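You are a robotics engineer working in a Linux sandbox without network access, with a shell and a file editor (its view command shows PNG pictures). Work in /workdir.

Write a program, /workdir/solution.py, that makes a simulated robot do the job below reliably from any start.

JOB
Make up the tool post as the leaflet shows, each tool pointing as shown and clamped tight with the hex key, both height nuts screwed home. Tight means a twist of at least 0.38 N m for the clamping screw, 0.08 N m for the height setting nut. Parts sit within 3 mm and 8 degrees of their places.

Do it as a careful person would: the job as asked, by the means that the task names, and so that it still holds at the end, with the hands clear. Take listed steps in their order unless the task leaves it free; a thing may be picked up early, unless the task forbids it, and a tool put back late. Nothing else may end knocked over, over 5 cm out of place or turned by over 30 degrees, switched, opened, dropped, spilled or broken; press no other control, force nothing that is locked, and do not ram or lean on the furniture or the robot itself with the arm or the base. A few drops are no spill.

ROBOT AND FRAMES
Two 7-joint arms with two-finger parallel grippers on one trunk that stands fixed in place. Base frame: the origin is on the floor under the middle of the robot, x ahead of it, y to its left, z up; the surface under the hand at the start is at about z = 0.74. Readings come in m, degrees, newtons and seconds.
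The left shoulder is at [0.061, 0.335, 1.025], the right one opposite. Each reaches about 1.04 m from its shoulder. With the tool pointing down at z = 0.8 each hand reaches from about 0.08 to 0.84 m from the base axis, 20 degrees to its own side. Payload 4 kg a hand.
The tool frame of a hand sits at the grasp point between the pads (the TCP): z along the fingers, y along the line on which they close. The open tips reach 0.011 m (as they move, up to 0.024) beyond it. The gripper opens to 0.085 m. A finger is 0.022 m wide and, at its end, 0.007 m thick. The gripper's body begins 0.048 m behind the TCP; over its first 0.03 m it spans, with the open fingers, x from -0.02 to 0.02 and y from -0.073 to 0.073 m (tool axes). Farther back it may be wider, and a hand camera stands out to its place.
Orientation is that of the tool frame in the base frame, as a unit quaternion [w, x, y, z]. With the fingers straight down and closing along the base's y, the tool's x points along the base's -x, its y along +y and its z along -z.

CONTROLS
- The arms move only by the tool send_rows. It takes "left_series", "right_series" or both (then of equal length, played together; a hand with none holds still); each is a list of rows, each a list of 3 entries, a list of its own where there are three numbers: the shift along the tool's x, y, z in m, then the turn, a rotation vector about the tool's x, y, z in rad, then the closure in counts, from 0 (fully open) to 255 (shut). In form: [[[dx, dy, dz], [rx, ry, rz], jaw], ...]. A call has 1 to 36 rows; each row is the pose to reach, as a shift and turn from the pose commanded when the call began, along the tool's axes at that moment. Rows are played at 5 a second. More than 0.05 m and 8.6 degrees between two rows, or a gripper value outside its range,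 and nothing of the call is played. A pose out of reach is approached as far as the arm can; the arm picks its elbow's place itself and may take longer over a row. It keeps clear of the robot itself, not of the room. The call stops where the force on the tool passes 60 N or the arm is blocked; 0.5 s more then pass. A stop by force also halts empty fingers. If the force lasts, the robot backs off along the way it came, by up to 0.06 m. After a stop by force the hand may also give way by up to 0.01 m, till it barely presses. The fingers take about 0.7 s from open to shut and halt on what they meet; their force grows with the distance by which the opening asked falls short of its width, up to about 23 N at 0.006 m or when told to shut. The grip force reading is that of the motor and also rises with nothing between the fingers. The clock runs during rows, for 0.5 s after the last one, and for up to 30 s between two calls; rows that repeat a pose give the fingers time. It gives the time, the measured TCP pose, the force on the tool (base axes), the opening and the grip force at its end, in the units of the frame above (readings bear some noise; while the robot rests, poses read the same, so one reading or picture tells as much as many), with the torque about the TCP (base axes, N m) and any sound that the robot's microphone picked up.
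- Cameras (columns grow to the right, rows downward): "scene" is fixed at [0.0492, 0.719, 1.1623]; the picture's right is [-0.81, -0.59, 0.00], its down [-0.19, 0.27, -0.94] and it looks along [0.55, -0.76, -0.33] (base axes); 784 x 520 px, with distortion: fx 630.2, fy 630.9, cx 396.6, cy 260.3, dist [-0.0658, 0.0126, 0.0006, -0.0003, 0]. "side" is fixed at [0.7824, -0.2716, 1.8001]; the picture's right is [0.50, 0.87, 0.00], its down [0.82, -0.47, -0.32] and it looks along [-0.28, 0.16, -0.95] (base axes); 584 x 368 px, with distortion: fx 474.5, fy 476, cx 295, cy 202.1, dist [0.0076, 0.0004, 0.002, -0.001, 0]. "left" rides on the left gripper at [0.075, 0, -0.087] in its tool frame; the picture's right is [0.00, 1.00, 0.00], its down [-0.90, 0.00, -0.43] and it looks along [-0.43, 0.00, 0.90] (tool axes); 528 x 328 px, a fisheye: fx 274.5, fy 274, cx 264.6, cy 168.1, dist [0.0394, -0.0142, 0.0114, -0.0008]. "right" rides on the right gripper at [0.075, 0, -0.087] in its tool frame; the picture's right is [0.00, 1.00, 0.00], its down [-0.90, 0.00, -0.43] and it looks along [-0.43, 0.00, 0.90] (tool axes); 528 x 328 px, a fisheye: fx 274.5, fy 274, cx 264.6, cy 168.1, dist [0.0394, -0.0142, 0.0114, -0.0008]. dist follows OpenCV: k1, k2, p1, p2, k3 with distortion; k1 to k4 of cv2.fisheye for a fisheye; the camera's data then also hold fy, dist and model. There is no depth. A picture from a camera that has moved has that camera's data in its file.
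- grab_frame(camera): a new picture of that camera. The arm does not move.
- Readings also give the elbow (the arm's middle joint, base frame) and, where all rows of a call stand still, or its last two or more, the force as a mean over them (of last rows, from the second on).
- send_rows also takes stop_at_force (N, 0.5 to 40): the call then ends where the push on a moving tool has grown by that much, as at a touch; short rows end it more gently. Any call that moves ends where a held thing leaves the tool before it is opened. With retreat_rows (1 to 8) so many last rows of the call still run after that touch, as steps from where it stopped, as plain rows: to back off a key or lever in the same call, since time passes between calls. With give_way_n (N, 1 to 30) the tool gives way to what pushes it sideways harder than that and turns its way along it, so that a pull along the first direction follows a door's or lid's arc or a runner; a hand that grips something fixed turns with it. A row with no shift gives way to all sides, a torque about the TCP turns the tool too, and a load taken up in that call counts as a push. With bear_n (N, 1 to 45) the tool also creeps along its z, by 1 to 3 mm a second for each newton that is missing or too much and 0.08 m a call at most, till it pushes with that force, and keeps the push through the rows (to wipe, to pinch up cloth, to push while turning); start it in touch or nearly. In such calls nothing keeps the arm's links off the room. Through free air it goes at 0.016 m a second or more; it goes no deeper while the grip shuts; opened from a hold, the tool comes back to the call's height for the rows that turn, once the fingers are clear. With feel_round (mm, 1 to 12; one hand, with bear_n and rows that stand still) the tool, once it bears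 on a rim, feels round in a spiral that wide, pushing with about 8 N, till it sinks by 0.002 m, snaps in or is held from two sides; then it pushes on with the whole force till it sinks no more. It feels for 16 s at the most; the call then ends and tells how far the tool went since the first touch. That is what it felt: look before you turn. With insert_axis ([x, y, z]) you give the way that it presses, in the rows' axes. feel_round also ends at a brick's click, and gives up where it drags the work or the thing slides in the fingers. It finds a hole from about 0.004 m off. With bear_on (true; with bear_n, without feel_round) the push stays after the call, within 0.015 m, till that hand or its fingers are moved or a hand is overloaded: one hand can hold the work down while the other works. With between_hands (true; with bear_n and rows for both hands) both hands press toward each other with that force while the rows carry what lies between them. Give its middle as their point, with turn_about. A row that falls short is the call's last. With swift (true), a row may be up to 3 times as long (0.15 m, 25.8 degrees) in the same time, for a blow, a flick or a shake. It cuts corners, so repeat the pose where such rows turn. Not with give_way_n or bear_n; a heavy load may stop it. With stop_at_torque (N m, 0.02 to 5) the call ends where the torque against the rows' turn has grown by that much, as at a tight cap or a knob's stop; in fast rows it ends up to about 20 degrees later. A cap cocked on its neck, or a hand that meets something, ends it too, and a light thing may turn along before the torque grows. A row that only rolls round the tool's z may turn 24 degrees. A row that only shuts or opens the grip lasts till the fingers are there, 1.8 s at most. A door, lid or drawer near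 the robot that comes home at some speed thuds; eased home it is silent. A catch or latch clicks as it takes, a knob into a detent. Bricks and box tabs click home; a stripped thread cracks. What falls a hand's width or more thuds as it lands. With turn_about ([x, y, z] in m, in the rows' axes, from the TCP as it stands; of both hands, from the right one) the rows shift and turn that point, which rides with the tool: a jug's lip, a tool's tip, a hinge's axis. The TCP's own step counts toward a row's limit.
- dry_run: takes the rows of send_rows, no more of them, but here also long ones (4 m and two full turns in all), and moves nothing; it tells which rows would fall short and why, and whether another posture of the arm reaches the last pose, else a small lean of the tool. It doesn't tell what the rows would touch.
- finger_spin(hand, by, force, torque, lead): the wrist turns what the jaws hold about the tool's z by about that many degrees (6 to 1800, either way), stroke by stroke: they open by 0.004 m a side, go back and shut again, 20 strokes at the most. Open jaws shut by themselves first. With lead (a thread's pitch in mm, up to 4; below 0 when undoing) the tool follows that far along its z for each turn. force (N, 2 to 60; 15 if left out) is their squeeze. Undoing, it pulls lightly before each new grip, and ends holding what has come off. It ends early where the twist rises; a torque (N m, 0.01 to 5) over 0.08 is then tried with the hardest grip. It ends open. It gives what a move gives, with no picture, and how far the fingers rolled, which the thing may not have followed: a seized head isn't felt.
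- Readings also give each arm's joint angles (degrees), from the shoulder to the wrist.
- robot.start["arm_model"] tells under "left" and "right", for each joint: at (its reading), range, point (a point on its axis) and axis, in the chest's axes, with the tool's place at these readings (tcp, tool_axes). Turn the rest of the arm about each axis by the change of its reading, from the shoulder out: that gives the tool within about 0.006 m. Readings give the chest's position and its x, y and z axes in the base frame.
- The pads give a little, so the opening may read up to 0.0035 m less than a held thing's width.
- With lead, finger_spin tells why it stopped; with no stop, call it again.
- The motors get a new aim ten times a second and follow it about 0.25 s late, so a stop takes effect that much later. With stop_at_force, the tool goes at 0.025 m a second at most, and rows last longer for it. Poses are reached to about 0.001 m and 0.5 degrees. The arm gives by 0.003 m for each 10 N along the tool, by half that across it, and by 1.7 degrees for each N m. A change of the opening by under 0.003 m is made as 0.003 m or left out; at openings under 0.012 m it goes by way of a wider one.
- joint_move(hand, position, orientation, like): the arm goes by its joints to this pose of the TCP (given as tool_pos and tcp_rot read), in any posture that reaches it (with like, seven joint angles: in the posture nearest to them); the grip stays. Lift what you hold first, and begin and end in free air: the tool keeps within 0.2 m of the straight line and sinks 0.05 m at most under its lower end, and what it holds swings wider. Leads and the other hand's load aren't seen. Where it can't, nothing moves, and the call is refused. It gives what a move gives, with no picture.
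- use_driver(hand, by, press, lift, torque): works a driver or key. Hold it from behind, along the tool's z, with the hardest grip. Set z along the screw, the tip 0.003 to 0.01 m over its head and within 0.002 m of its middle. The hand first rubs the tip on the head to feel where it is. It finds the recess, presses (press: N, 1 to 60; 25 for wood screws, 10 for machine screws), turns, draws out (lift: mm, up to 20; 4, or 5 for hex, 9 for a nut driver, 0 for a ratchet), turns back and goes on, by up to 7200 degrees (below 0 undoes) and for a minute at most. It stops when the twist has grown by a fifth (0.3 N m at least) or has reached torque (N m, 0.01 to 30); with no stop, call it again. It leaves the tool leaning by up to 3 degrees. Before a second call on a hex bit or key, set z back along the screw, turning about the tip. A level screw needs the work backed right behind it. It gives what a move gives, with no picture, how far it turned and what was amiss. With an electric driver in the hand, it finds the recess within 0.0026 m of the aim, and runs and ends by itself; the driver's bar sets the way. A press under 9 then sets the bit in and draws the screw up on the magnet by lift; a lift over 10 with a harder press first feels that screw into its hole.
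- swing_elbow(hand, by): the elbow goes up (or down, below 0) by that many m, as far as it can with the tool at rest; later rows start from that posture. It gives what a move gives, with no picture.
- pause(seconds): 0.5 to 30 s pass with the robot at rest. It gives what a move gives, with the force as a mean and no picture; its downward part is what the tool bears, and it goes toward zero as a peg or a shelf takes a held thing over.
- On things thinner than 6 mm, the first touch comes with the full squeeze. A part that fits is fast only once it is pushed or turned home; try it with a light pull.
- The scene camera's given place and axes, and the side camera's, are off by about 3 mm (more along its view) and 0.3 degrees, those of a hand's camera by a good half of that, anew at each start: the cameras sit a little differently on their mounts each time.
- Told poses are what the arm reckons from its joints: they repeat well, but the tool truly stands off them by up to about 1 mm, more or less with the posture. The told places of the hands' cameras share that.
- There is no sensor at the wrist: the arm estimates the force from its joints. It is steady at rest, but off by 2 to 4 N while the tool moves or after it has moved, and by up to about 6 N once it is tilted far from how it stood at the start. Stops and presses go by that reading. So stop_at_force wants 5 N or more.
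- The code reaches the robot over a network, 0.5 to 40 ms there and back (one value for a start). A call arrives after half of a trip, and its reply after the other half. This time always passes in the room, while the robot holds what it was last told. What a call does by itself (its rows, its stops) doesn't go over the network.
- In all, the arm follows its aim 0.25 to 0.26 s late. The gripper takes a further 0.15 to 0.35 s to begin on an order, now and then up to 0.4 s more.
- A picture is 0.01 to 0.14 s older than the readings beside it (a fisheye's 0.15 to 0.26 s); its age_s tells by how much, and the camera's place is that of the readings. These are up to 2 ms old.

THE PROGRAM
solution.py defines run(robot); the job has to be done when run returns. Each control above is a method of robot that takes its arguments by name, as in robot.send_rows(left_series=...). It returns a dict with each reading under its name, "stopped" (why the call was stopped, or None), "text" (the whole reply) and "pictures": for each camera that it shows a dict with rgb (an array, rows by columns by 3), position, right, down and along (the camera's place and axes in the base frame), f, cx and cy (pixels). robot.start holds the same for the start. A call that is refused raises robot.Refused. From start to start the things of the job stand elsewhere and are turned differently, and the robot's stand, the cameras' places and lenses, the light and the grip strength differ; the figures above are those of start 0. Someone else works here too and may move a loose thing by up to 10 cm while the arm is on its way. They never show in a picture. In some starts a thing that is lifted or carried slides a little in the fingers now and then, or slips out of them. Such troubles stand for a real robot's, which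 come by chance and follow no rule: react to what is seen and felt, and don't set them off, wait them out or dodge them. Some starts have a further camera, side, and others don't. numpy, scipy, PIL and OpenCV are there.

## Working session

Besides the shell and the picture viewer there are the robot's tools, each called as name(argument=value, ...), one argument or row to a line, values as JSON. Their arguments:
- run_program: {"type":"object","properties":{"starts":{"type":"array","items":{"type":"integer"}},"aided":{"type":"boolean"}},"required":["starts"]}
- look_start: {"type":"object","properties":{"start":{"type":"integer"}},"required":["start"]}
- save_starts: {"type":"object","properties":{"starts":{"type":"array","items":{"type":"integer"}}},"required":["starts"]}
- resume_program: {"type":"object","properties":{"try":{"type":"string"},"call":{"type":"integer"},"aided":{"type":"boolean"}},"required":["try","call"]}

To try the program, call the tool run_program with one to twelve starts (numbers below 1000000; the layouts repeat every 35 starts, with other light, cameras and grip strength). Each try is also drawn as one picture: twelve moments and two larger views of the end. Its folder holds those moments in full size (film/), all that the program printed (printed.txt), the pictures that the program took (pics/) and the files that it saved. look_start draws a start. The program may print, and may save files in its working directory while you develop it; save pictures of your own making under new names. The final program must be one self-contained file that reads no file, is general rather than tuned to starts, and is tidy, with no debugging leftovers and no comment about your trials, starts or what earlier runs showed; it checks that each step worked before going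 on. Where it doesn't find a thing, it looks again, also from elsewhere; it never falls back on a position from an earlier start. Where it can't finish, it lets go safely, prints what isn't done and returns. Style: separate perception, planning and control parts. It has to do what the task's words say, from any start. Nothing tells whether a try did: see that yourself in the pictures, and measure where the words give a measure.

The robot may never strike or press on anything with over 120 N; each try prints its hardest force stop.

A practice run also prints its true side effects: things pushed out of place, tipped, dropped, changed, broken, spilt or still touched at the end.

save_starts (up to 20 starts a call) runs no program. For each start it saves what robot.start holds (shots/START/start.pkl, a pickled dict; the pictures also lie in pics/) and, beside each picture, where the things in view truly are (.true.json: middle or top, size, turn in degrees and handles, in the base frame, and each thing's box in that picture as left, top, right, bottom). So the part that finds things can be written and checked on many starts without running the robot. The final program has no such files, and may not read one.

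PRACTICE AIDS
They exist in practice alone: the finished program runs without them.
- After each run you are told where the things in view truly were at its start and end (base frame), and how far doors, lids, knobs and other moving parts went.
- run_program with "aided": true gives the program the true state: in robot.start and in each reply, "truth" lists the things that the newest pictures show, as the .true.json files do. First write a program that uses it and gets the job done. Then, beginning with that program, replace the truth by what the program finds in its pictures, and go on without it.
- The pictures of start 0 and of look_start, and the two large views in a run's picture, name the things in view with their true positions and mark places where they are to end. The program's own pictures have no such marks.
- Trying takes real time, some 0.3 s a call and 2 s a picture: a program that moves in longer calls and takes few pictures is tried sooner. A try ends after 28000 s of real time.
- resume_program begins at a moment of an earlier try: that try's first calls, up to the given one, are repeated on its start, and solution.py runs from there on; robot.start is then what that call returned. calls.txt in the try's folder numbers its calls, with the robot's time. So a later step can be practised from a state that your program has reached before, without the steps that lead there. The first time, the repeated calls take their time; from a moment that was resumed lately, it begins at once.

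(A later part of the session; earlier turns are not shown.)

```bash
cd /workdir && wc -l src/*.py devhooks.py e1.py build.sh && cat build.sh devhooks.py e1.py src/00_head.py src/10_solids.py src/12_shapes.py
```

```text
   94 src/00_head.py
  143 src/10_solids.py
  100 src/12_shapes.py
  237 src/20_view.py
   23 src/25_coarse.py
  167 src/27_relief.py
  223 src/30_parts.py
   58 src/35_world.py
   68 src/40_reach.py
   74 src/42_terrain.py
   17 src/44_grasps.py
  102 src/60_arm.py
   67 src/70_crew.py
   80 src/base0.py
   50 src/cam.py
   52 devhooks.py
    7 e1.py
    5 build.sh
 1567 total
#!/bin/bash
# usage: build.sh [exp file]  -> solution.py
cd /workdir
if [ -n "$1" ]; then cat src/[0-9]*.py devhooks.py $1 > solution.py; else cat src/[0-9]*.py > solution.py; fi
python3 -m py_compile solution.py && wc -l solution.py

import pickle, time, os
np.set_printoptions(precision=4, suppress=True, linewidth=160)
_call = Arm.call
SHOTS = []
CALLS = [0]
T0 = time.time()
def look(self, name=''):
    pic = self.robot.grab_frame(camera=self.side)['pictures'][self.side]
    CALLS[0] += 1
    pickle.dump({'pic': pic, 'side': self.side, 'T': self.T, 'width': self.width, 'name': name, 'mount': self.mount}, open('s%03d.pkl' % len(SHOTS), 'wb'))
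    v = self.view(pic); v.number = len(SHOTS)
    SHOTS.append(name)
    return v
def call(self, control, **a):
    r = _call(self, control, **a)
    CALLS[0] += 1
    ex = [l for l in r['text'].split('\n') if l and not l.startswith(('left_', 'right_', 'chest', 't:')) and 'joints allow' not in l]
    if ex: print('  #', CALLS[0], r.get('t'), control, ex)
    return r
Arm.look, Arm.call = look, call
SHAPES = {'block': BLOCK, 'rest': REST, 'leaflet': LEAFLET, 'L': BOARDS[1], 'R': BOARDS[-1]}
def save(crew, name):
    w = crew.world
    key = lambda b: next(k for k, s in SHAPES.items() if s is b.shape)
    pickle.dump(dict(front=w.front, block=w.block.T, leaflet=w.leaflet and w.leaflet.T, fixtures=[(key(b), b.T) for b in w.fixtures],
        parts=[(p.kind.name, {k: v for k, v in vars(p).items() if k not in ('kind', 'shape')}) for p in w.parts],
        arms=[(a.mount, a.jaw, w.parts.index(a.held) if a.held else None, a.grip) for a in crew.arms], calls=CALLS[0], model=crew.robot.start['arm_model'],
        extra={k: v for k, v in vars(crew).items() if k not in ('robot', 'arms', 'world')}), open(name + '.state', 'wb'))
    print('== saved', name, 'after call', CALLS[0], 't', crew.arms[0].readings['t'], 'wall', round(time.time() - T0), 'cpu', round(time.process_time()))
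def restore(robot, path, cls=None):
    d = pickle.load(open('/workdir/' + path, 'rb'))
    robot.start.setdefault('arm_model', d['model'])
    crew = (cls or Crew)(robot); w = crew.world
    w.front, w.block, w.leaflet = d['front'], Body(BLOCK, d['block']), Body(LEAFLET, d['leaflet'])
    w.fixtures = [Body(SHAPES[k], T) for k, T in d['fixtures']]
    for n, v in d['parts']:
        p = Part(next(k for k in KINDS if k.name == n), v['T']); vars(p).update(v); w.parts.append(p)
    for a, (m, j, h, g) in zip(crew.arms, d['arms']):
        a.mount, a.jaw, a.held, a.grip = m, j, None if h is None else w.parts[h], g
    vars(crew).update(d['extra'])
    CALLS[0] = d['calls']
    return crew
def show(view, bodies, name, half=None, size=400):
    uv = view.project(apply(bodies[0].T, bodies[0].shape.corners)); c = (uv.min(0) + uv.max(0)) / 2; h = half or max((uv.max(0) - uv.min(0)).max() / 2 * 1.5, 30)
    s = size / 2 / h; M = np.array([[s, 0, size / 2 - s * c[0]], [0, s, size / 2 - s * c[1]]])
    im = cv2.warpAffine(view.rgb[:, :, ::-1].copy(), M, (size, size), flags=cv2.INTER_CUBIC); im = (255 * (im / 255.) ** 0.7).astype(np.uint8)
    for b in bodies:
        t = Trace(b, view, 2, [o for o in bodies if o is not b])
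        for p, k in zip(t.pixels, t.match()): cv2.circle(im, tuple(np.round((s * (p - c) + size / 2) * 16).astype(int).tolist()), 14, (0, int(255 * k), int(255 * (1 - k))), -1, cv2.LINE_AA, 4)
    cv2.putText(im, name, (3, 14), 0, 0.5, (0, 255, 255), 1)
    cv2.imwrite('o%04d_%s.png' % (CALLS[0], name), im)


def run(robot):
    crew = Crew(robot)
    crew.survey()
    for p in crew.world.parts: print(p.kind.name, p.middle, round(p.match, 2))
    save(crew, 'survey')
"""Make up the quick-change tool post as its leaflet shows.

Sections: geometry, shapes of the things, perception, planning, control, and the job itself.
Lengths are in metres (the shape tables in millimetres), angles in degrees, poses are 4 x 4 matrices.
"""
import functools
import itertools
import math

import cv2
import numpy as np
from scipy import ndimage
from scipy.spatial import ConvexHull, cKDTree
from scipy.spatial.transform import Rotation

# ======================================================================================================
# Geometry
# ======================================================================================================

MM = 0.001
BENCH = 0.74
X, Y, Z = np.eye(3)


def unit(v):
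    v = np.asarray(v, float)
    return v / (np.linalg.norm(v, axis=-1, keepdims=True) + 1e-12)


def spin(vector):
    """Rotation matrix of a rotation vector in radians."""
    return cv2.Rodrigues(np.array(vector, float))[0]


def rotvec(matrix):
    return Rotation.from_matrix(matrix).as_rotvec()


def rot(axis, degrees):
    return spin(unit(axis) * math.radians(degrees))


def swing(a, b):
    """Rotation vector of the shortest turn from direction a to direction b."""
    c = np.cross(a, b)
    return unit(c) * math.atan2(np.linalg.norm(c), np.dot(a, b))


def angle(a, b):
    return math.degrees(math.acos(np.clip(unit(a) @ unit(b), -1, 1)))


def wrap(degrees):
    return (degrees + 180) % 360 - 180


def pose(position=(0, 0, 0), rotation=np.eye(3)):
    T = np.eye(4)
    T[:3, :3], T[:3, 3] = rotation, position
    return T


def inverse(T):
    return pose(-T[:3, :3].T @ T[:3, 3], T[:3, :3].T)


def apply(T, points):
    return np.asarray(points, float) @ T[:3, :3].T + T[:3, 3]


def shifted(T, shift):
    return pose(T[:3, 3] + shift, T[:3, :3])


def turned(T, rotation, about):
    """The pose T after a turn about a fixed point."""
    return pose(about + rotation @ (T[:3, 3] - about), rotation @ T[:3, :3])


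def frame(z, y):
    """Rotation with the given z axis and a y axis as near to y as can be."""
    z = unit(z)
    x = unit(np.cross(y, z))
    return np.c_[x, np.cross(z, x), z]


def heading(v):
    return math.degrees(math.atan2(v[1], v[0]))


def level(degrees):
    return rot(Z, degrees) @ X


# ======================================================================================================
# Shapes
# ======================================================================================================

class Solid:
    """A convex piece, given by its corners in millimetres."""

    def __init__(self, corners):
        self.corners = np.array(corners, float) * MM
        self.hull = ConvexHull(self.corners)
        _, first = np.unique(np.round(self.hull.equations, 5) + 0.0, axis=0, return_index=True)
        self.planes = self.hull.equations[first]

    def depth(self, points):
        """Signed distance, positive outside (a lower bound near the corners)."""
        return (points @ self.planes[:, :3].T + self.planes[:, 3]).max(-1)

    def edges(self, step):
        """Points on the edges, with their tangents."""
        points, tangents = [], []
        for i, corners in enumerate(self.hull.simplices):
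            for k, j in enumerate(self.hull.neighbors[i]):
                if j > i and self.hull.equations[i, :3] @ self.hull.equations[j, :3] < 0.999:
                    a, b = self.corners[np.delete(corners, k)]
                    n = max(1, round(np.linalg.norm(b - a) / step))
                    points.append(a + np.outer((np.arange(n) + 0.5) / n, b - a))
                    tangents.append(np.tile(unit(b - a), (n, 1)))
        return np.vstack(points), np.vstack(tangents)

    def skin(self, step):
        """Points spread over the surface."""
        points = []
        for a, b, c in self.corners[self.hull.simplices]:
            n = math.ceil(max(np.linalg.norm(b - a), np.linalg.norm(c - a), np.linalg.norm(c - b)) / step * 1.5)
            i, j = np.nonzero(np.add.outer(np.arange(n + 1), np.arange(n + 1)) <= n)
            points.append(a + np.outer(i / n, b - a) + np.outer(j / n, c - a))
        return np.vstack([self.corners, thin(np.vstack(points), step)])


class Round(Solid):
    """An upright cylinder."""

    def __init__(self, diameter, z0, z1, x=0.0, y=0.0):
        super().__init__([(*p, z) for p in polygon(16, diameter, x, y) for z in (z0, z1)])
        self.middle, self.radius, self.ends = np.array([x, y, 0]) * MM, diameter / 2 * MM, (z0 * MM, z1 * MM)

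    def depth(self, points):
        radial = np.linalg.norm(points[..., :2] - self.middle[:2], axis=-1) - self.radius
        return np.maximum(radial, np.maximum(self.ends[0] - points[..., 2], points[..., 2] - self.ends[1]))

    def edges(self, step):
        n = max(12, round(2 * math.pi * self.radius / step))
        out = np.array([level(360 * k / n) for k in range(n)])
        return (np.vstack([self.middle + out * self.radius + z * Z for z in self.ends]),
                np.tile(np.cross(Z, out), (2, 1)))

    def outline(self, eye, step):
        """Points on the two lines where the wall turns away from the eye."""
        to_eye = (eye - self.middle)[:2]
        reach = np.linalg.norm(to_eye)
        if reach < 1.5 * self.radius:
            return np.zeros((0, 3))
        n = max(1, round((self.ends[1] - self.ends[0]) / step))
        heights = self.ends[0] + (np.arange(n) + 0.5) / n * (self.ends[1] - self.ends[0])
        a = math.atan2(to_eye[1], to_eye[0]) + np.array([[-1], [1]]) * math.acos(self.radius / reach)
        return self.middle + np.stack(np.broadcast_arrays(self.radius * np.cos(a), self.radius * np.sin(a), heights),
                                      -1).reshape(-1, 3)


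def thin(points, step):
    return points[np.unique(np.floor(points / step + 0.37).astype(int), axis=0, return_index=True)[1]]


def polygon(n, diameter, x=0.0, y=0.0):
    return [(x + diameter / 2 * math.cos(2 * math.pi * k / n), y + diameter / 2 * math.sin(2 * math.pi * k / n))
            for k in range(n)]


def prism(outline, z0, z1):
    return Solid([(x, y, z) for x, y in outline for z in (z0, z1)])


def box(x0, x1, y0, y1, z0, z1):
    return Solid(list(itertools.product((x0, x1), (y0, y1), (z0, z1))))


def hexagon(across_flats, z0, z1):
    return prism(polygon(6, across_flats / math.cos(math.pi / 6)), z0, z1)


class Shape:
    """A thing made of convex pieces, less some holes, with the edges that a camera may see of it."""

    def __init__(self, name, solids, holes=(), step=1.5, skin_step=3.0, middle=None):
        self.name, self.solids, self.holes, self.step = name, solids, holes, step * MM
        self.planes = np.zeros((len(solids), max(len(s.planes) for s in solids), 4))
        for i, s in enumerate(solids):
            self.planes[i] = np.resize(s.planes, self.planes.shape[1:])
        self.corners = np.vstack([s.corners for s in solids])
        self.middle = (self.corners.min(0) + self.corners.max(0)) / 2 if middle is None else np.array(middle) * MM
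        self.radius = np.linalg.norm(self.corners - self.middle, axis=1).max()
        points, tangents = (np.vstack(v) for v in zip(*[s.edges(self.step) for s in [*solids, *holes]]))
        keep = np.flatnonzero(self._creased(points, tangents))
        keep = keep[np.unique(np.round(points[keep] / (0.6 * self.step)), axis=0, return_index=True)[1]]
        self.edge_points, self.edge_tangents = points[keep], tangents[keep]
        skin = np.vstack([s.skin(skin_step * MM) for s in solids])
        self.skin = skin[self.depth(skin) > -0.4 * MM]
        self.bulk = np.vstack([self.skin, *[(s.corners + 3 * s.corners.mean(0)) / 4 for s in solids]])

    def _creased(self, points, tangents):
        """Which points lie on a real edge, and not on the seam between two pieces."""
        u = unit(np.cross(tangents, [0.31, 0.53, 0.79]))
        a = np.linspace(0, 2 * math.pi, 24, endpoint=False)[:, None, None]
        ring = points + 0.3 * MM * (np.cos(a) * u + np.sin(a) * np.cross(tangents, u))
        filled = self.depth(ring) < 0
        for hole in self.holes:
            filled &= hole.depth(ring) > 0
        share = filled.mean(0)
        return (share > 0.05) & (share < 0.95) & (abs(share - 0.5) > 0.07)

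    def depth(self, points):
        return np.min([s.depth(points) for s in self.solids], 0)

    def hides(self, points, eye):
        """Which points this shape hides from the eye (all in the shape's frame)."""
        normals, offsets = self.planes[..., :3].astype(np.float32), self.planes[..., 3:].astype(np.float32)
        points = (points + 0.4 * MM * unit(eye - points)).astype(np.float32)
        slope = normals @ (eye.astype(np.float32) - points).T
        slope[slope == 0] = 1e-12
        t = -(normals @ points.T + offsets) / slope
        enter = (t * (slope < 0)).max(1).clip(0)
        leave = np.where(slope > 0, t, np.float32(1)).min(1).clip(None, 1)
        return (enter < leave).any(0)

    def edges(self, eye):
        """The edge points and their tangents that the eye sees (all in the shape's frame)."""
        walls = [s.outline(eye, self.step) for s in self.solids if isinstance(s, Round)]
        points = np.vstack([self.edge_points, *walls])
        tangents = np.vstack([self.edge_tangents, np.tile(Z, (len(points) - len(self.edge_points), 1))])
        seen = ~self.hides(points, eye)
        return points[seen], tangents[seen]


BOTH = (1, -1)
BLOCK_TOP, HOLDER_HEIGHT, BOARD_TOP = 76, 37.5, 9

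# The block: x runs along the tools, the dovetails are at +y and -y, z = 0 is the bench.
BLOCK = Shape('block', [
    prism([(a * x, b * y) for a in BOTH for b in BOTH for x, y in ((60, 80), (55, 85))], 0, 14),
    box(-37.7, 37.7, -69.8, 69.8, 14, 30), box(-41.9, 41.9, -41.9, 41.9, 30, BLOCK_TOP), hexagon(14.8, BLOCK_TOP, 83),
    *[prism([(-16.4, s * 41.9), (16.4, s * 41.9), (22.5, s * 50.9), (-22.5, s * 50.9)], 30, BLOCK_TOP) for s in BOTH]],
    [*[Round(15, 56, BLOCK_TOP, 0, s * 21) for s in BOTH],
     *[box(-8.3, 8.3, s * 30, s * 50.9, 45.7, 62.3) for s in BOTH]], step=3, skin_step=4)

# The holder: the groove is at -x, the slot for the tool at +x.
STUD_X, HOLE_X, HOLE_Y, SLOT_FLOOR = -4, 8.5, 26, 8.7
HOLDER = Shape('holder', [
    box(-8.4, 0, -42, 42, 0, HOLDER_HEIGHT), box(0, 17.5, -42, 42, 0, SLOT_FLOOR),
    box(0, 17.5, -42, 42, 23.7, HOLDER_HEIGHT), Round(7.3, HOLDER_HEIGHT, 55, STUD_X),
    *[prism([(-17.5, s * 17.6), (-8.4, s * 23.5), (-8.4, s * 42), (-17.5, s * 42)], 0, HOLDER_HEIGHT) for s in BOTH]],
    [Round(8.5, 30, HOLDER_HEIGHT, HOLE_X, s * HOLE_Y) for s in BOTH], step=2)

# The tool: its point is at +x, with the gold insert on top.
TOOL = Shape('tool', [box(-54, 43.7, -5.9, 5.9, 0, 12), prism([(43.7, -5.9), (43.7, 5.9), (52.5, 0)], 0, 12),
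                      prism([(43.7, -4.9), (43.7, 4.9), (54, 0)], 12, 13)], step=2, middle=(0, 0, 6))
INSERT = np.array([(45.5, -2, 13), (45.5, 0, 13), (45.5, 2, 13), (47.5, 0, 13), (49.5, 0, 13)]) * MM
PLUNGER = Shape('plunger', [box(-9.9, 9.9, -7.9, 7.9, 0, 15.9)])
SPINDLE = Shape('spindle', [Round(13.9, 0.4, 28), Round(21.4, 28, 31.6), hexagon(13.9, 31.6, 43.7)])
SCREW = Shape('screw', [Round(7, 0.3, 20), Round(12.7, 20, 28)], [Round(6.6, 24, 28)], step=1.2)
NUT = Shape('nut', [Round(29.5, 0, 4), Round(15.3, 4, 19.2), Round(21.8, 19.2, 31)], [Round(9.4, 0, 31)])


def hex_bar(*stations):
    """Pieces of a hexagonal bar that lies in the x-z plane, through stations (x, z, its direction there)."""
    rings = [[(x - r * math.sin(math.radians(a)), y, z + r * math.cos(math.radians(a))) for r, y in polygon(6, 6.9)]
             for x, z, a in stations]
    return [Solid(a + b) for a, b in zip(rings, rings[1:])]


# The hex key: the long arm runs up z from its tip, the short arm along +x.
KEY = Shape('key', hex_bar((0, 0, 90), (0, 82.3, 90), (1.3, 87, 60), (4.7, 90.4, 30), (9.4, 91.7, 0), (32.7, 91.7, 0)),
            step=2, skin_step=2.5, middle=(0, 0, 55))
REST = Shape('rest', [box(-65, 65, -35, 35, 0, 8), *[box(x - 4, x + 4, -30, 30, 8, 16) for x in (-42.3, 42.3)]],
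             step=3, skin_step=4)

SOCKETS = ((-50, 24, 39, 15), (5, 16.5, 31, 8.4), (55, 16.5, 31, 8.4))    # y, diameter, top, bore
SOCKET_X, SOCKET_FLOOR = -25, 11


def board_shape(side):
    cradles = [box(x - 4, x + 4, side * (20 + y0), side * (20 + y1), z0, z1) for x in (30, 90)
               for y0, y1, z0, z1 in ((-11.3, 11.3, BOARD_TOP, 16), (-11.3, -6.5, 16, 19.5), (6.5, 11.3, 16, 19.5))]
    return Shape('board', [box(-115, 115, -85, 85, 0, BOARD_TOP), *cradles,
                           *[Round(d, BOARD_TOP, top, SOCKET_X, side * y) for y, d, top, _ in SOCKETS]],
                 [Round(bore, BOARD_TOP, top, SOCKET_X, side * y) for y, _, top, bore in SOCKETS], step=3, skin_step=4)


BOARDS = {side: board_shape(side) for side in BOTH}
SLABS = (REST, *BOARDS.values())

# The leaflet stands on its lower edge and leans back, towards +x.
LEAFLET_UP = rot(Y, 32) @ Z
LEAFLET = Shape('leaflet', [Solid([up * LEAFLET_UP + y * Y + back * X
                                   for up in (0, 305) for y in (-215, 215) for back in (0, 1.5)])], step=6, skin_step=8,
                middle=(0, 0, 0))
LEAFLET_STAND = Shape('stand', [Solid([(x, y, z) for y in (-170, 170) for x, z in ((5, 0), (170, 0), (90, 130))])],
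                      step=20, skin_step=8)


def tip_reach(width):
    """How far the finger tips stand beyond the TCP at an opening (both in millimetres)."""
    return math.sqrt(57.5 ** 2 - (width / 2 - 5.5) ** 2) - 33


def pad_solids(width):
    tip = tip_reach(width)
    return [box(-11, 11, s * width / 2, s * (width / 2 + 7), tip - 37.5, tip) for s in BOTH]


@functools.cache
def hand_shape(width):
    """The gripper, its camera and the wrist in the tool frame, at an opening in whole millimetres."""
    h, tip = width / 2, tip_reach(width)
    backs = [box(-8, 8, s * (h + 7), s * (h + 13), tip - 37.5, tip - 6) for s in BOTH]
    links = [Solid([(a * x, s * y, z) for a in BOTH for x, y, z in (
        (15, h, tip - 36), (15, h + 15, tip - 34), (15, h + 36, tip - 39), (19, 69 + h / 7, -62),
        (20, 69 + h / 7, -92), (20, 6, -62), (20, 6, -92))]) for s in BOTH]
    return Shape('hand', [*pad_solids(width), *backs, *links, box(-20, 20, -40, 40, -104, -46), Round(80, -150, -102),
                          box(-58, -30, -22, 22, -121, -82), box(36, 97, -16, 16, -126, -82),
                          box(30, 82, -48, 48, -175, -142), Round(96, -350, -150)], step=50, skin_step=10)


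@functools.cache
def finger_screen(width):
    """The fingers, a little enlarged, as they stand in their camera's way."""
    h, tip = width / 2, tip_reach(width)
    return Shape('fingers', [solid for s in BOTH for solid in (
        box(-12, 12, s * (h + 0.3), s * (h + 15), tip - 38, tip + 1),
        Solid([(a * x, s * y, z) for a in BOTH for x, y, z in (
            (16, h - 1, tip - 34), (16, h + 16, tip - 31), (17, h + 39, tip - 37), (21, 78, -62), (21, 5, -62))]))],
        step=50, skin_step=50)
```

```bash
cd /workdir && cat src/40_reach.py src/42_terrain.py src/44_grasps.py src/60_arm.py src/70_crew.py
```

```text
# ======================================================================================================
# Planning
# ======================================================================================================

DOWN = np.diag([-1.0, 1.0, -1.0])
CAMERA = pose([0.075, 0, -0.087], frame([-0.43, 0, 0.903], [-0.903, 0, -0.43]))


class Reach:
    """What an arm can reach with its elbow up."""

    def __init__(self, model, chest):
        points, tool_z = np.array(model['point']), np.array(model['tool_axes'][2])
        self.shoulder = chest + points[1]
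        self.upper, self.fore = np.linalg.norm(points[3] - points[1]), np.linalg.norm(points[5] - points[3])
        self.hand = np.linalg.norm(np.array(model['tcp']) - points[5])
        self.roll_sign = np.sign(np.dot(model['axis'][6], tool_z))

    def posture(self, poses):
        """Distance from shoulder to wrist, bend of the wrist and roll of the last joint, for poses of the tool."""
        T = np.asarray(poses)
        z = T[..., :3, 2]
        span = T[..., :3, 3] - self.hand * z - self.shoulder
        length = np.linalg.norm(span, axis=-1, keepdims=True)
        along = span / length
        a = (self.upper ** 2 - self.fore ** 2 + length ** 2) / (2 * length)
        elbow = a * along + np.sqrt((self.upper ** 2 - a ** 2).clip(0)) * unit(Z - along * along[..., 2:])
        forearm = unit(span - elbow)
        hinge = np.cross(z, forearm)
        bend = np.degrees(np.arccos((forearm * z).sum(-1).clip(-1, 1)))
        roll = np.degrees(np.arctan2((hinge * T[..., :3, 0]).sum(-1), (hinge * T[..., :3, 1]).sum(-1)))
        return length[..., 0], bend, roll

    def strain(self, poses, roll=None):
        """0 for an easy pose, growing towards the arm's limits, infinite beyond them."""
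        length, bend, own_roll = self.posture(poses)
        roll = own_roll if roll is None else roll
        slack = self.upper + self.fore - length
        nearness = np.array([(0.06 - slack) / 0.052, (0.45 - length) / 0.13, (bend - 95) / 17, (45 - bend) / 27,
                             (abs(roll) - 105) / 47]).clip(0)
        return np.where(nearness.max(0) > 1, np.inf, (nearness ** 2).sum(0))

    def line(self, start, goal, roll, step=0.045, turn=8.0):
        """Poses on a straight way, rolling the way round that the last joint (now at `roll`) allows."""
        leans = [swing(-Z, T[:3, 2]) for T in (start, goal)]
        yaws = [heading(-(spin(-lean) @ T[:3, 0])) for lean, T in zip(leans, (start, goal))]
        short = wrap(yaws[1] - yaws[0])
        best = None
        for by in (short, short - math.copysign(360, short)):
            sweep = abs(by) + math.degrees(np.linalg.norm(leans[1] - leans[0]))
            n = max(1, math.ceil(np.linalg.norm(goal[:3, 3] - start[:3, 3]) / step), math.ceil(sweep / turn))
            poses = [pose(start[:3, 3] + t * (goal - start)[:3, 3],
                          spin(leans[0] + t * (leans[1] - leans[0])) @ rot(Z, yaws[0] + t * by) @ DOWN)
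                     for t in np.arange(n + 1) / n]
            rolls = np.unwrap(np.r_[roll, self.posture(poses)[2]], period=360)[1:]
            if best is None or abs(rolls[-1]) < abs(best[1][-1]):
                best = poses[1:], rolls[1:]
            if abs(rolls[-1]) < 180:
                break
        return best


def camera_pose(target, azimuth, dip, distance):
    """Tool pose whose camera looks at the target, facing that azimuth and dipped so far below the level."""
    along = rot(Z, azimuth) @ rot(Y, dip)
    return pose(np.asarray(target) - distance * along[:, 0], frame(along[:, 0], along[:, 2])) @ inverse(CAMERA)




@functools.cache
def hand_points(width):
    """Points on the fingers and on the rest of the hand, in the tool frame, at an opening in whole millimetres."""
    shape = hand_shape(width)
    fingers = np.vstack([np.vstack([s.skin(0.0025), s.edges(0.001)[0]]) for s in shape.solids[:4]])
    return fingers, shape.skin[shape.skin[:, 2] < (tip_reach(width) - 33) * MM]


class Terrain:
    """How high things stand over each spot of the bench, plain and widened by some margins."""

    ORIGIN, SIZE, MARGINS = np.array([0.15, -0.75]), (1000, 1500), (1, 3, 6, 12)

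    def __init__(self, bodies, bench):
        self.bench = bench
        self.top = np.full(self.SIZE, bench, np.float32)
        for body in bodies:
            for solid in body.shape.solids:
                self._raise(solid, body.T)
        self.wide = {m: cv2.dilate(self.top, cv2.getStructuringElement(cv2.MORPH_ELLIPSE, (2 * m + 1,) * 2))
                     for m in self.MARGINS}

    def _raise(self, solid, T):
        cells = (apply(T, solid.corners)[:, :2] - self.ORIGIN) / MM
        (x0, y0), (x1, y1) = np.clip([cells.min(0), cells.max(0) + 2], 0, self.SIZE).astype(int)
        planes = solid.planes @ inverse(T)
        slope = np.where(abs(planes[:, 2]) < 1e-4, 1e-4, planes[:, 2])
        spots = np.stack(np.meshgrid(np.arange(x0, x1), np.arange(y0, y1), indexing='ij'), -1) * MM + self.ORIGIN
        heights = -(spots @ planes[:, :2].T + planes[:, 3]) / slope
        top, bottom = heights[..., slope > 0].min(-1), heights[..., slope < 0].max(-1)
        self.top[x0:x1, y0:y1] = np.maximum(self.top[x0:x1, y0:y1], np.where(top > bottom, top, 0))

    def gap(self, points, margin):
        """How far the lowest of the points is above the things within so many millimetres of it."""
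        i, j = np.round((points[..., :2] - self.ORIGIN) / MM).astype(int).reshape(-1, 2).T
        return (points[..., 2].ravel() - self.wide[margin].take(i * self.SIZE[1] + j, mode='clip')).min()

    def crowding(self, T, *widths):
        """0 if the hand stands free at these openings, more as things come near, infinite if it would touch them."""
        fingers, hand = (apply(T, np.vstack(p)) for p in zip(*[hand_points(round(w / MM)) for w in widths]))
        if self.gap(fingers, 1) < 0.0006 or self.gap(hand, 3) < 0.003:
            return np.inf
        return (2.0 * (self.gap(fingers, 3) < 0.0006) + 0.5 * (self.gap(fingers, 6) < 0.0006)
                + 2.0 * (self.gap(hand, 6) < 0.005) + 0.5 * (self.gap(hand, 12) < 0.01))


def plan_route(arm, goal, terrain):
    """Legs that take the hand and its load up, over and down to the goal; None if there is no such way."""
    load = np.vstack([thin(np.vstack(hand_points(round(arm.width / MM))), 0.008),
                      apply(arm.grip, arm.held.shape.skin) if arm.held else np.zeros((0, 3))])
    far = np.linalg.norm((goal - arm.T)[:2, 3]) > 0.06 or np.abs(goal - arm.T)[:3, :3].max() > 0.5
    home = pose([0.42, arm.sign * 0.24, 1.0], rot(Z, arm.sign * 150) @ DOWN)

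    def above(T, lowest):
        T = shifted(T, max(0.0, lowest - apply(T, load)[:, 2].min()) * Z)
        for _ in range(8):
            if arm.reach.posture(T)[0] > arm.reach.upper + arm.reach.fore - 0.009:
                T = shifted(T, 0.003 * unit((arm.reach.shoulder - T[:3, 3]) * [1, 1, 0]))
        return T

    for detour, height in itertools.product((False, True), (0.08, 0.11, 0.14, 0.18) if far else (0, 0.04, 0.08, 0.11, 0.14)):
        stops = [above(arm.T, terrain.bench + height), *[home] * detour, above(goal, terrain.bench + height)]
        roll, clear = arm.roll, True
        for a, b in zip(stops, stops[1:]):
            poses, rolls = arm.reach.line(a, b, roll, 0.015, 8)
            roll = rolls[-1]
            lengths, bends, _ = arm.reach.posture(poses)
            clear = (clear and lengths.max() < arm.reach.upper + arm.reach.fore - 0.004 and bends.max() < 117
                     and terrain.gap(np.array([apply(T, load) for T in [a, *poses]]), 12) > 0.012)
        if clear:
            return [*stops, goal]
    return None


class Grasp:
    """A way to hold a part: the tool's pose in the part's frame, the opening, and how poor a hold it is."""

    def __init__(self, point, closing, approach, width, aside=0.0, depth=6.0, cost=0.0, use=None):
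        R = frame(approach, closing)
        self.point, self.width, self.use = np.array(point) * MM, width * MM, use
        self.T = pose(self.point - MM * (aside * R[:, 0] + (tip_reach(width) - depth) * R[:, 2]), R)
        self.cost = cost + 0.02 * aside ** 2 + 0.2 * max(0.0, 6 - depth)


def pinches(point, closing, approach, width, pitches=(0,), pads=((0, 6),), cost=0.0, use=None):
    """Grasps at one place of a part: pitched about the closing line, at spots of the pad, with the hand either way."""
    return [Grasp(point, sign * np.array(closing), rot(closing, pitch) @ approach, width, sign * aside, depth,
                  cost + (pitch / 50) ** 2, use if pitch == 0 else None)
            for pitch in pitches for aside, depth in pads for sign in BOTH]
# ======================================================================================================
# Control
# ======================================================================================================

SHUT = 255


class Trouble(Exception):
    """A step did not go as planned; it may be tried again after a new look."""


def jaw_for(width):
    return int(np.clip(round((0.0853 - width) / 0.000335), 0, SHUT))


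class Arm:
    """One arm with its gripper and camera. Every move starts from the measured pose."""

    def __init__(self, robot, side, readings):
        self.robot, self.side, self.readings = robot, side, readings
        self.sign = 1 if side == 'left' else -1
        self.reach = Reach(robot.start['arm_model'][side], np.array(robot.start['chest position']))
        self.mount = np.eye(4)
        self.jaw = jaw_for(self.width)
        self.held = None       # the part in the fingers
        self.grip = None       # its pose in the tool frame

    def reading(self, name):
        return self.readings[f'{self.side}_{name}']

    @property
    def T(self):
        w, x, y, z = self.reading('tcp_rot')
        return pose(self.reading('tool_pos'), Rotation.from_quat([x, y, z, w]).as_matrix())

    @property
    def width(self):
        return self.reading('width')

    @property
    def force(self):
        return np.array(self.reading('force'))

    @property
    def roll(self):
        return self.reach.roll_sign * self.reading('joint angles')[6]

    def call(self, control, **arguments):
        try:
            reply = getattr(self.robot, control)(**arguments)
        except self.robot.Refused as refusal:
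            raise Trouble(f'{control} was refused: {refusal}') from None
        self.readings.update(reply)
        if self.held is not None:
            self.held.T = self.T @ self.grip
        return reply

    def rows(self, poses):
        back = inverse(self.T)
        return [[(back @ T)[:3, 3].tolist(), rotvec((back @ T)[:3, :3]).tolist(), self.jaw] for T in poses]

    def play(self, poses, **options):
        """Run through the poses; gives the last reply, which tells whether the arm was stopped."""
        for first in range(0, len(poses), 36):
            part = poses[first:first + 36]
            if first:
                if np.linalg.norm(self.T[:3, 3] - poses[first - 1][:3, 3]) > 0.004:
                    break
            reply = self.call('send_rows', **{f'{self.side}_series': self.rows(part)}, **options)
            if reply['stopped']:
                break
        return reply

    def glide(self, goal, step=0.045, turn=7.5, rest=0, **options):
        poses = self.reach.line(self.T, goal, self.roll, step, turn)[0]
        return self.play(poses + [goal] * rest, **options)

    def set_jaw(self, jaw):
        self.jaw = jaw
        return self.call('send_rows', **{f'{self.side}_series': [[[0, 0, 0], [0, 0, 0], jaw]]})

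    def view(self, picture):
        view = View(picture, self.mount, [Body(finger_screen(round(self.width / MM)), self.T)])
        view.arm, view.tool, view.width = self, self.T, self.width
        return view

    def look(self):
        return self.view(self.robot.grab_frame(camera=self.side)['pictures'][self.side])



    def travel(self, goal, terrain):
        """Go to a pose by a free way, and come to rest there."""
        route = plan_route(self, goal, terrain)
        if route is None:
            raise Trouble('there is no free way for the hand')
        for stop in route:
            if np.abs(stop - self.T).max() > 0.002 or stop is goal:
                if self.glide(stop, rest=2 * (stop is goal))['stopped']:
                    raise Trouble('the hand met something on its way')
        if np.linalg.norm((self.T - goal)[:3, 3]) > 0.004 or np.abs(self.T - goal)[:3, :3].max() > 0.04:
            raise Trouble('the hand did not get to its place')


class Crew:
    """Both arms and what they know: looking, fetching and putting down."""

    def __init__(self, robot):
        readings = dict(robot.start)
        self.robot, self.arms = robot, [Arm(robot, side, readings) for side in ('left', 'right')]
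        self.world = World(BENCH)

    def other(self, arm):
        return self.arms[arm is self.arms[0]]

    def terrain(self, but=()):
        return self.world.terrain([*but, *(arm.held for arm in self.arms)])

    def park(self, arm):
        stand = pose([0.33, arm.sign * 0.45, 1.03], rot(Z, arm.sign * 130) @ DOWN)
        if np.abs(arm.T - stand).max() > 0.02:
            arm.travel(stand, self.terrain())

    def go(self, arm, goal):
        """Bring one hand to a pose, with the other out of its way."""
        self.park(self.other(arm))
        arm.travel(goal, self.terrain())

    def view_from(self, arm, choices):
        """A picture from the easiest of some poses, given with their costs; None if none is within reach."""
        terrain = self.terrain()
        costs = arm.reach.strain([T for T, _ in choices]) + [cost for _, cost in choices]
        for k in np.argsort(costs)[:np.isfinite(costs).sum()]:
            T = choices[k][0]
            if terrain.gap(apply(T, np.vstack(hand_points(round(arm.width / MM)))), 12) > 0.015 and plan_route(arm, T, terrain):
                self.go(arm, T)
                return arm.look()
        return None

    def sweep(self, arm, middle):
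        """Pictures from above of the arm's half of the bench."""
        ys = [middle[1] + arm.sign * (0.065 + 0.13 * k) for k in range(4)]
        spots = ([(middle[0] - 0.15 + 0.03 * (-1) ** k, y) for k, y in enumerate(ys[::-1])]
                 + [(middle[0] + 0.05 - 0.03 * (-1) ** k, y) for k, y in enumerate(ys)])
        views = [self.view_from(arm, [(camera_pose([x, y, BENCH], 180, dip, 0.28), (dip - 90) / 30)
                                      for dip in (90, 100, 110, 120)]) for x, y in spots]
        return [view for view in views if view]

    def survey(self):
        world, start = self.world, self.robot.start['pictures'].values()
        middle = spot_block([View(picture) for picture in start], BENCH) + 0.012 * X
        world.block = Body(BLOCK, pose(middle))
        world.leaflet = Body(LEAFLET, pose(middle + 0.1 * X))
        views = []
        for arm in self.arms:
            views += self.sweep(arm, middle)
            target = middle + 0.06 * Z
            arm.block_views = [self.view_from(arm, [(camera_pose(target, azimuth + d, dip, 0.2), abs(d) / 100 + abs(dip - 70) / 100)
                                                    for dip in (65, 75, 85, 95, 105) for d in (0, -20, 20)])
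                               for azimuth in (70, 140, 220, 290)]
        world.find_block(views, middle)
        for arm in self.arms:
            own = [view for view in views if view.arm is arm]
            arm.mount, match = calibrate(world.block, [v for v in arm.block_views if v] + best_views(own, world.block, 2))
            print('calibrated', match, arm.mount[:3, 3], world.block.T[:3, 3])
            for view in own:
                view.T = view.told @ arm.mount
        world.find_fixtures(views)
        world.parts = world.find_parts({kind: kind.count for kind in KINDS}, views, middle - [0.3, 0.55, 0], middle + [0.26, 0.55, 0])
```

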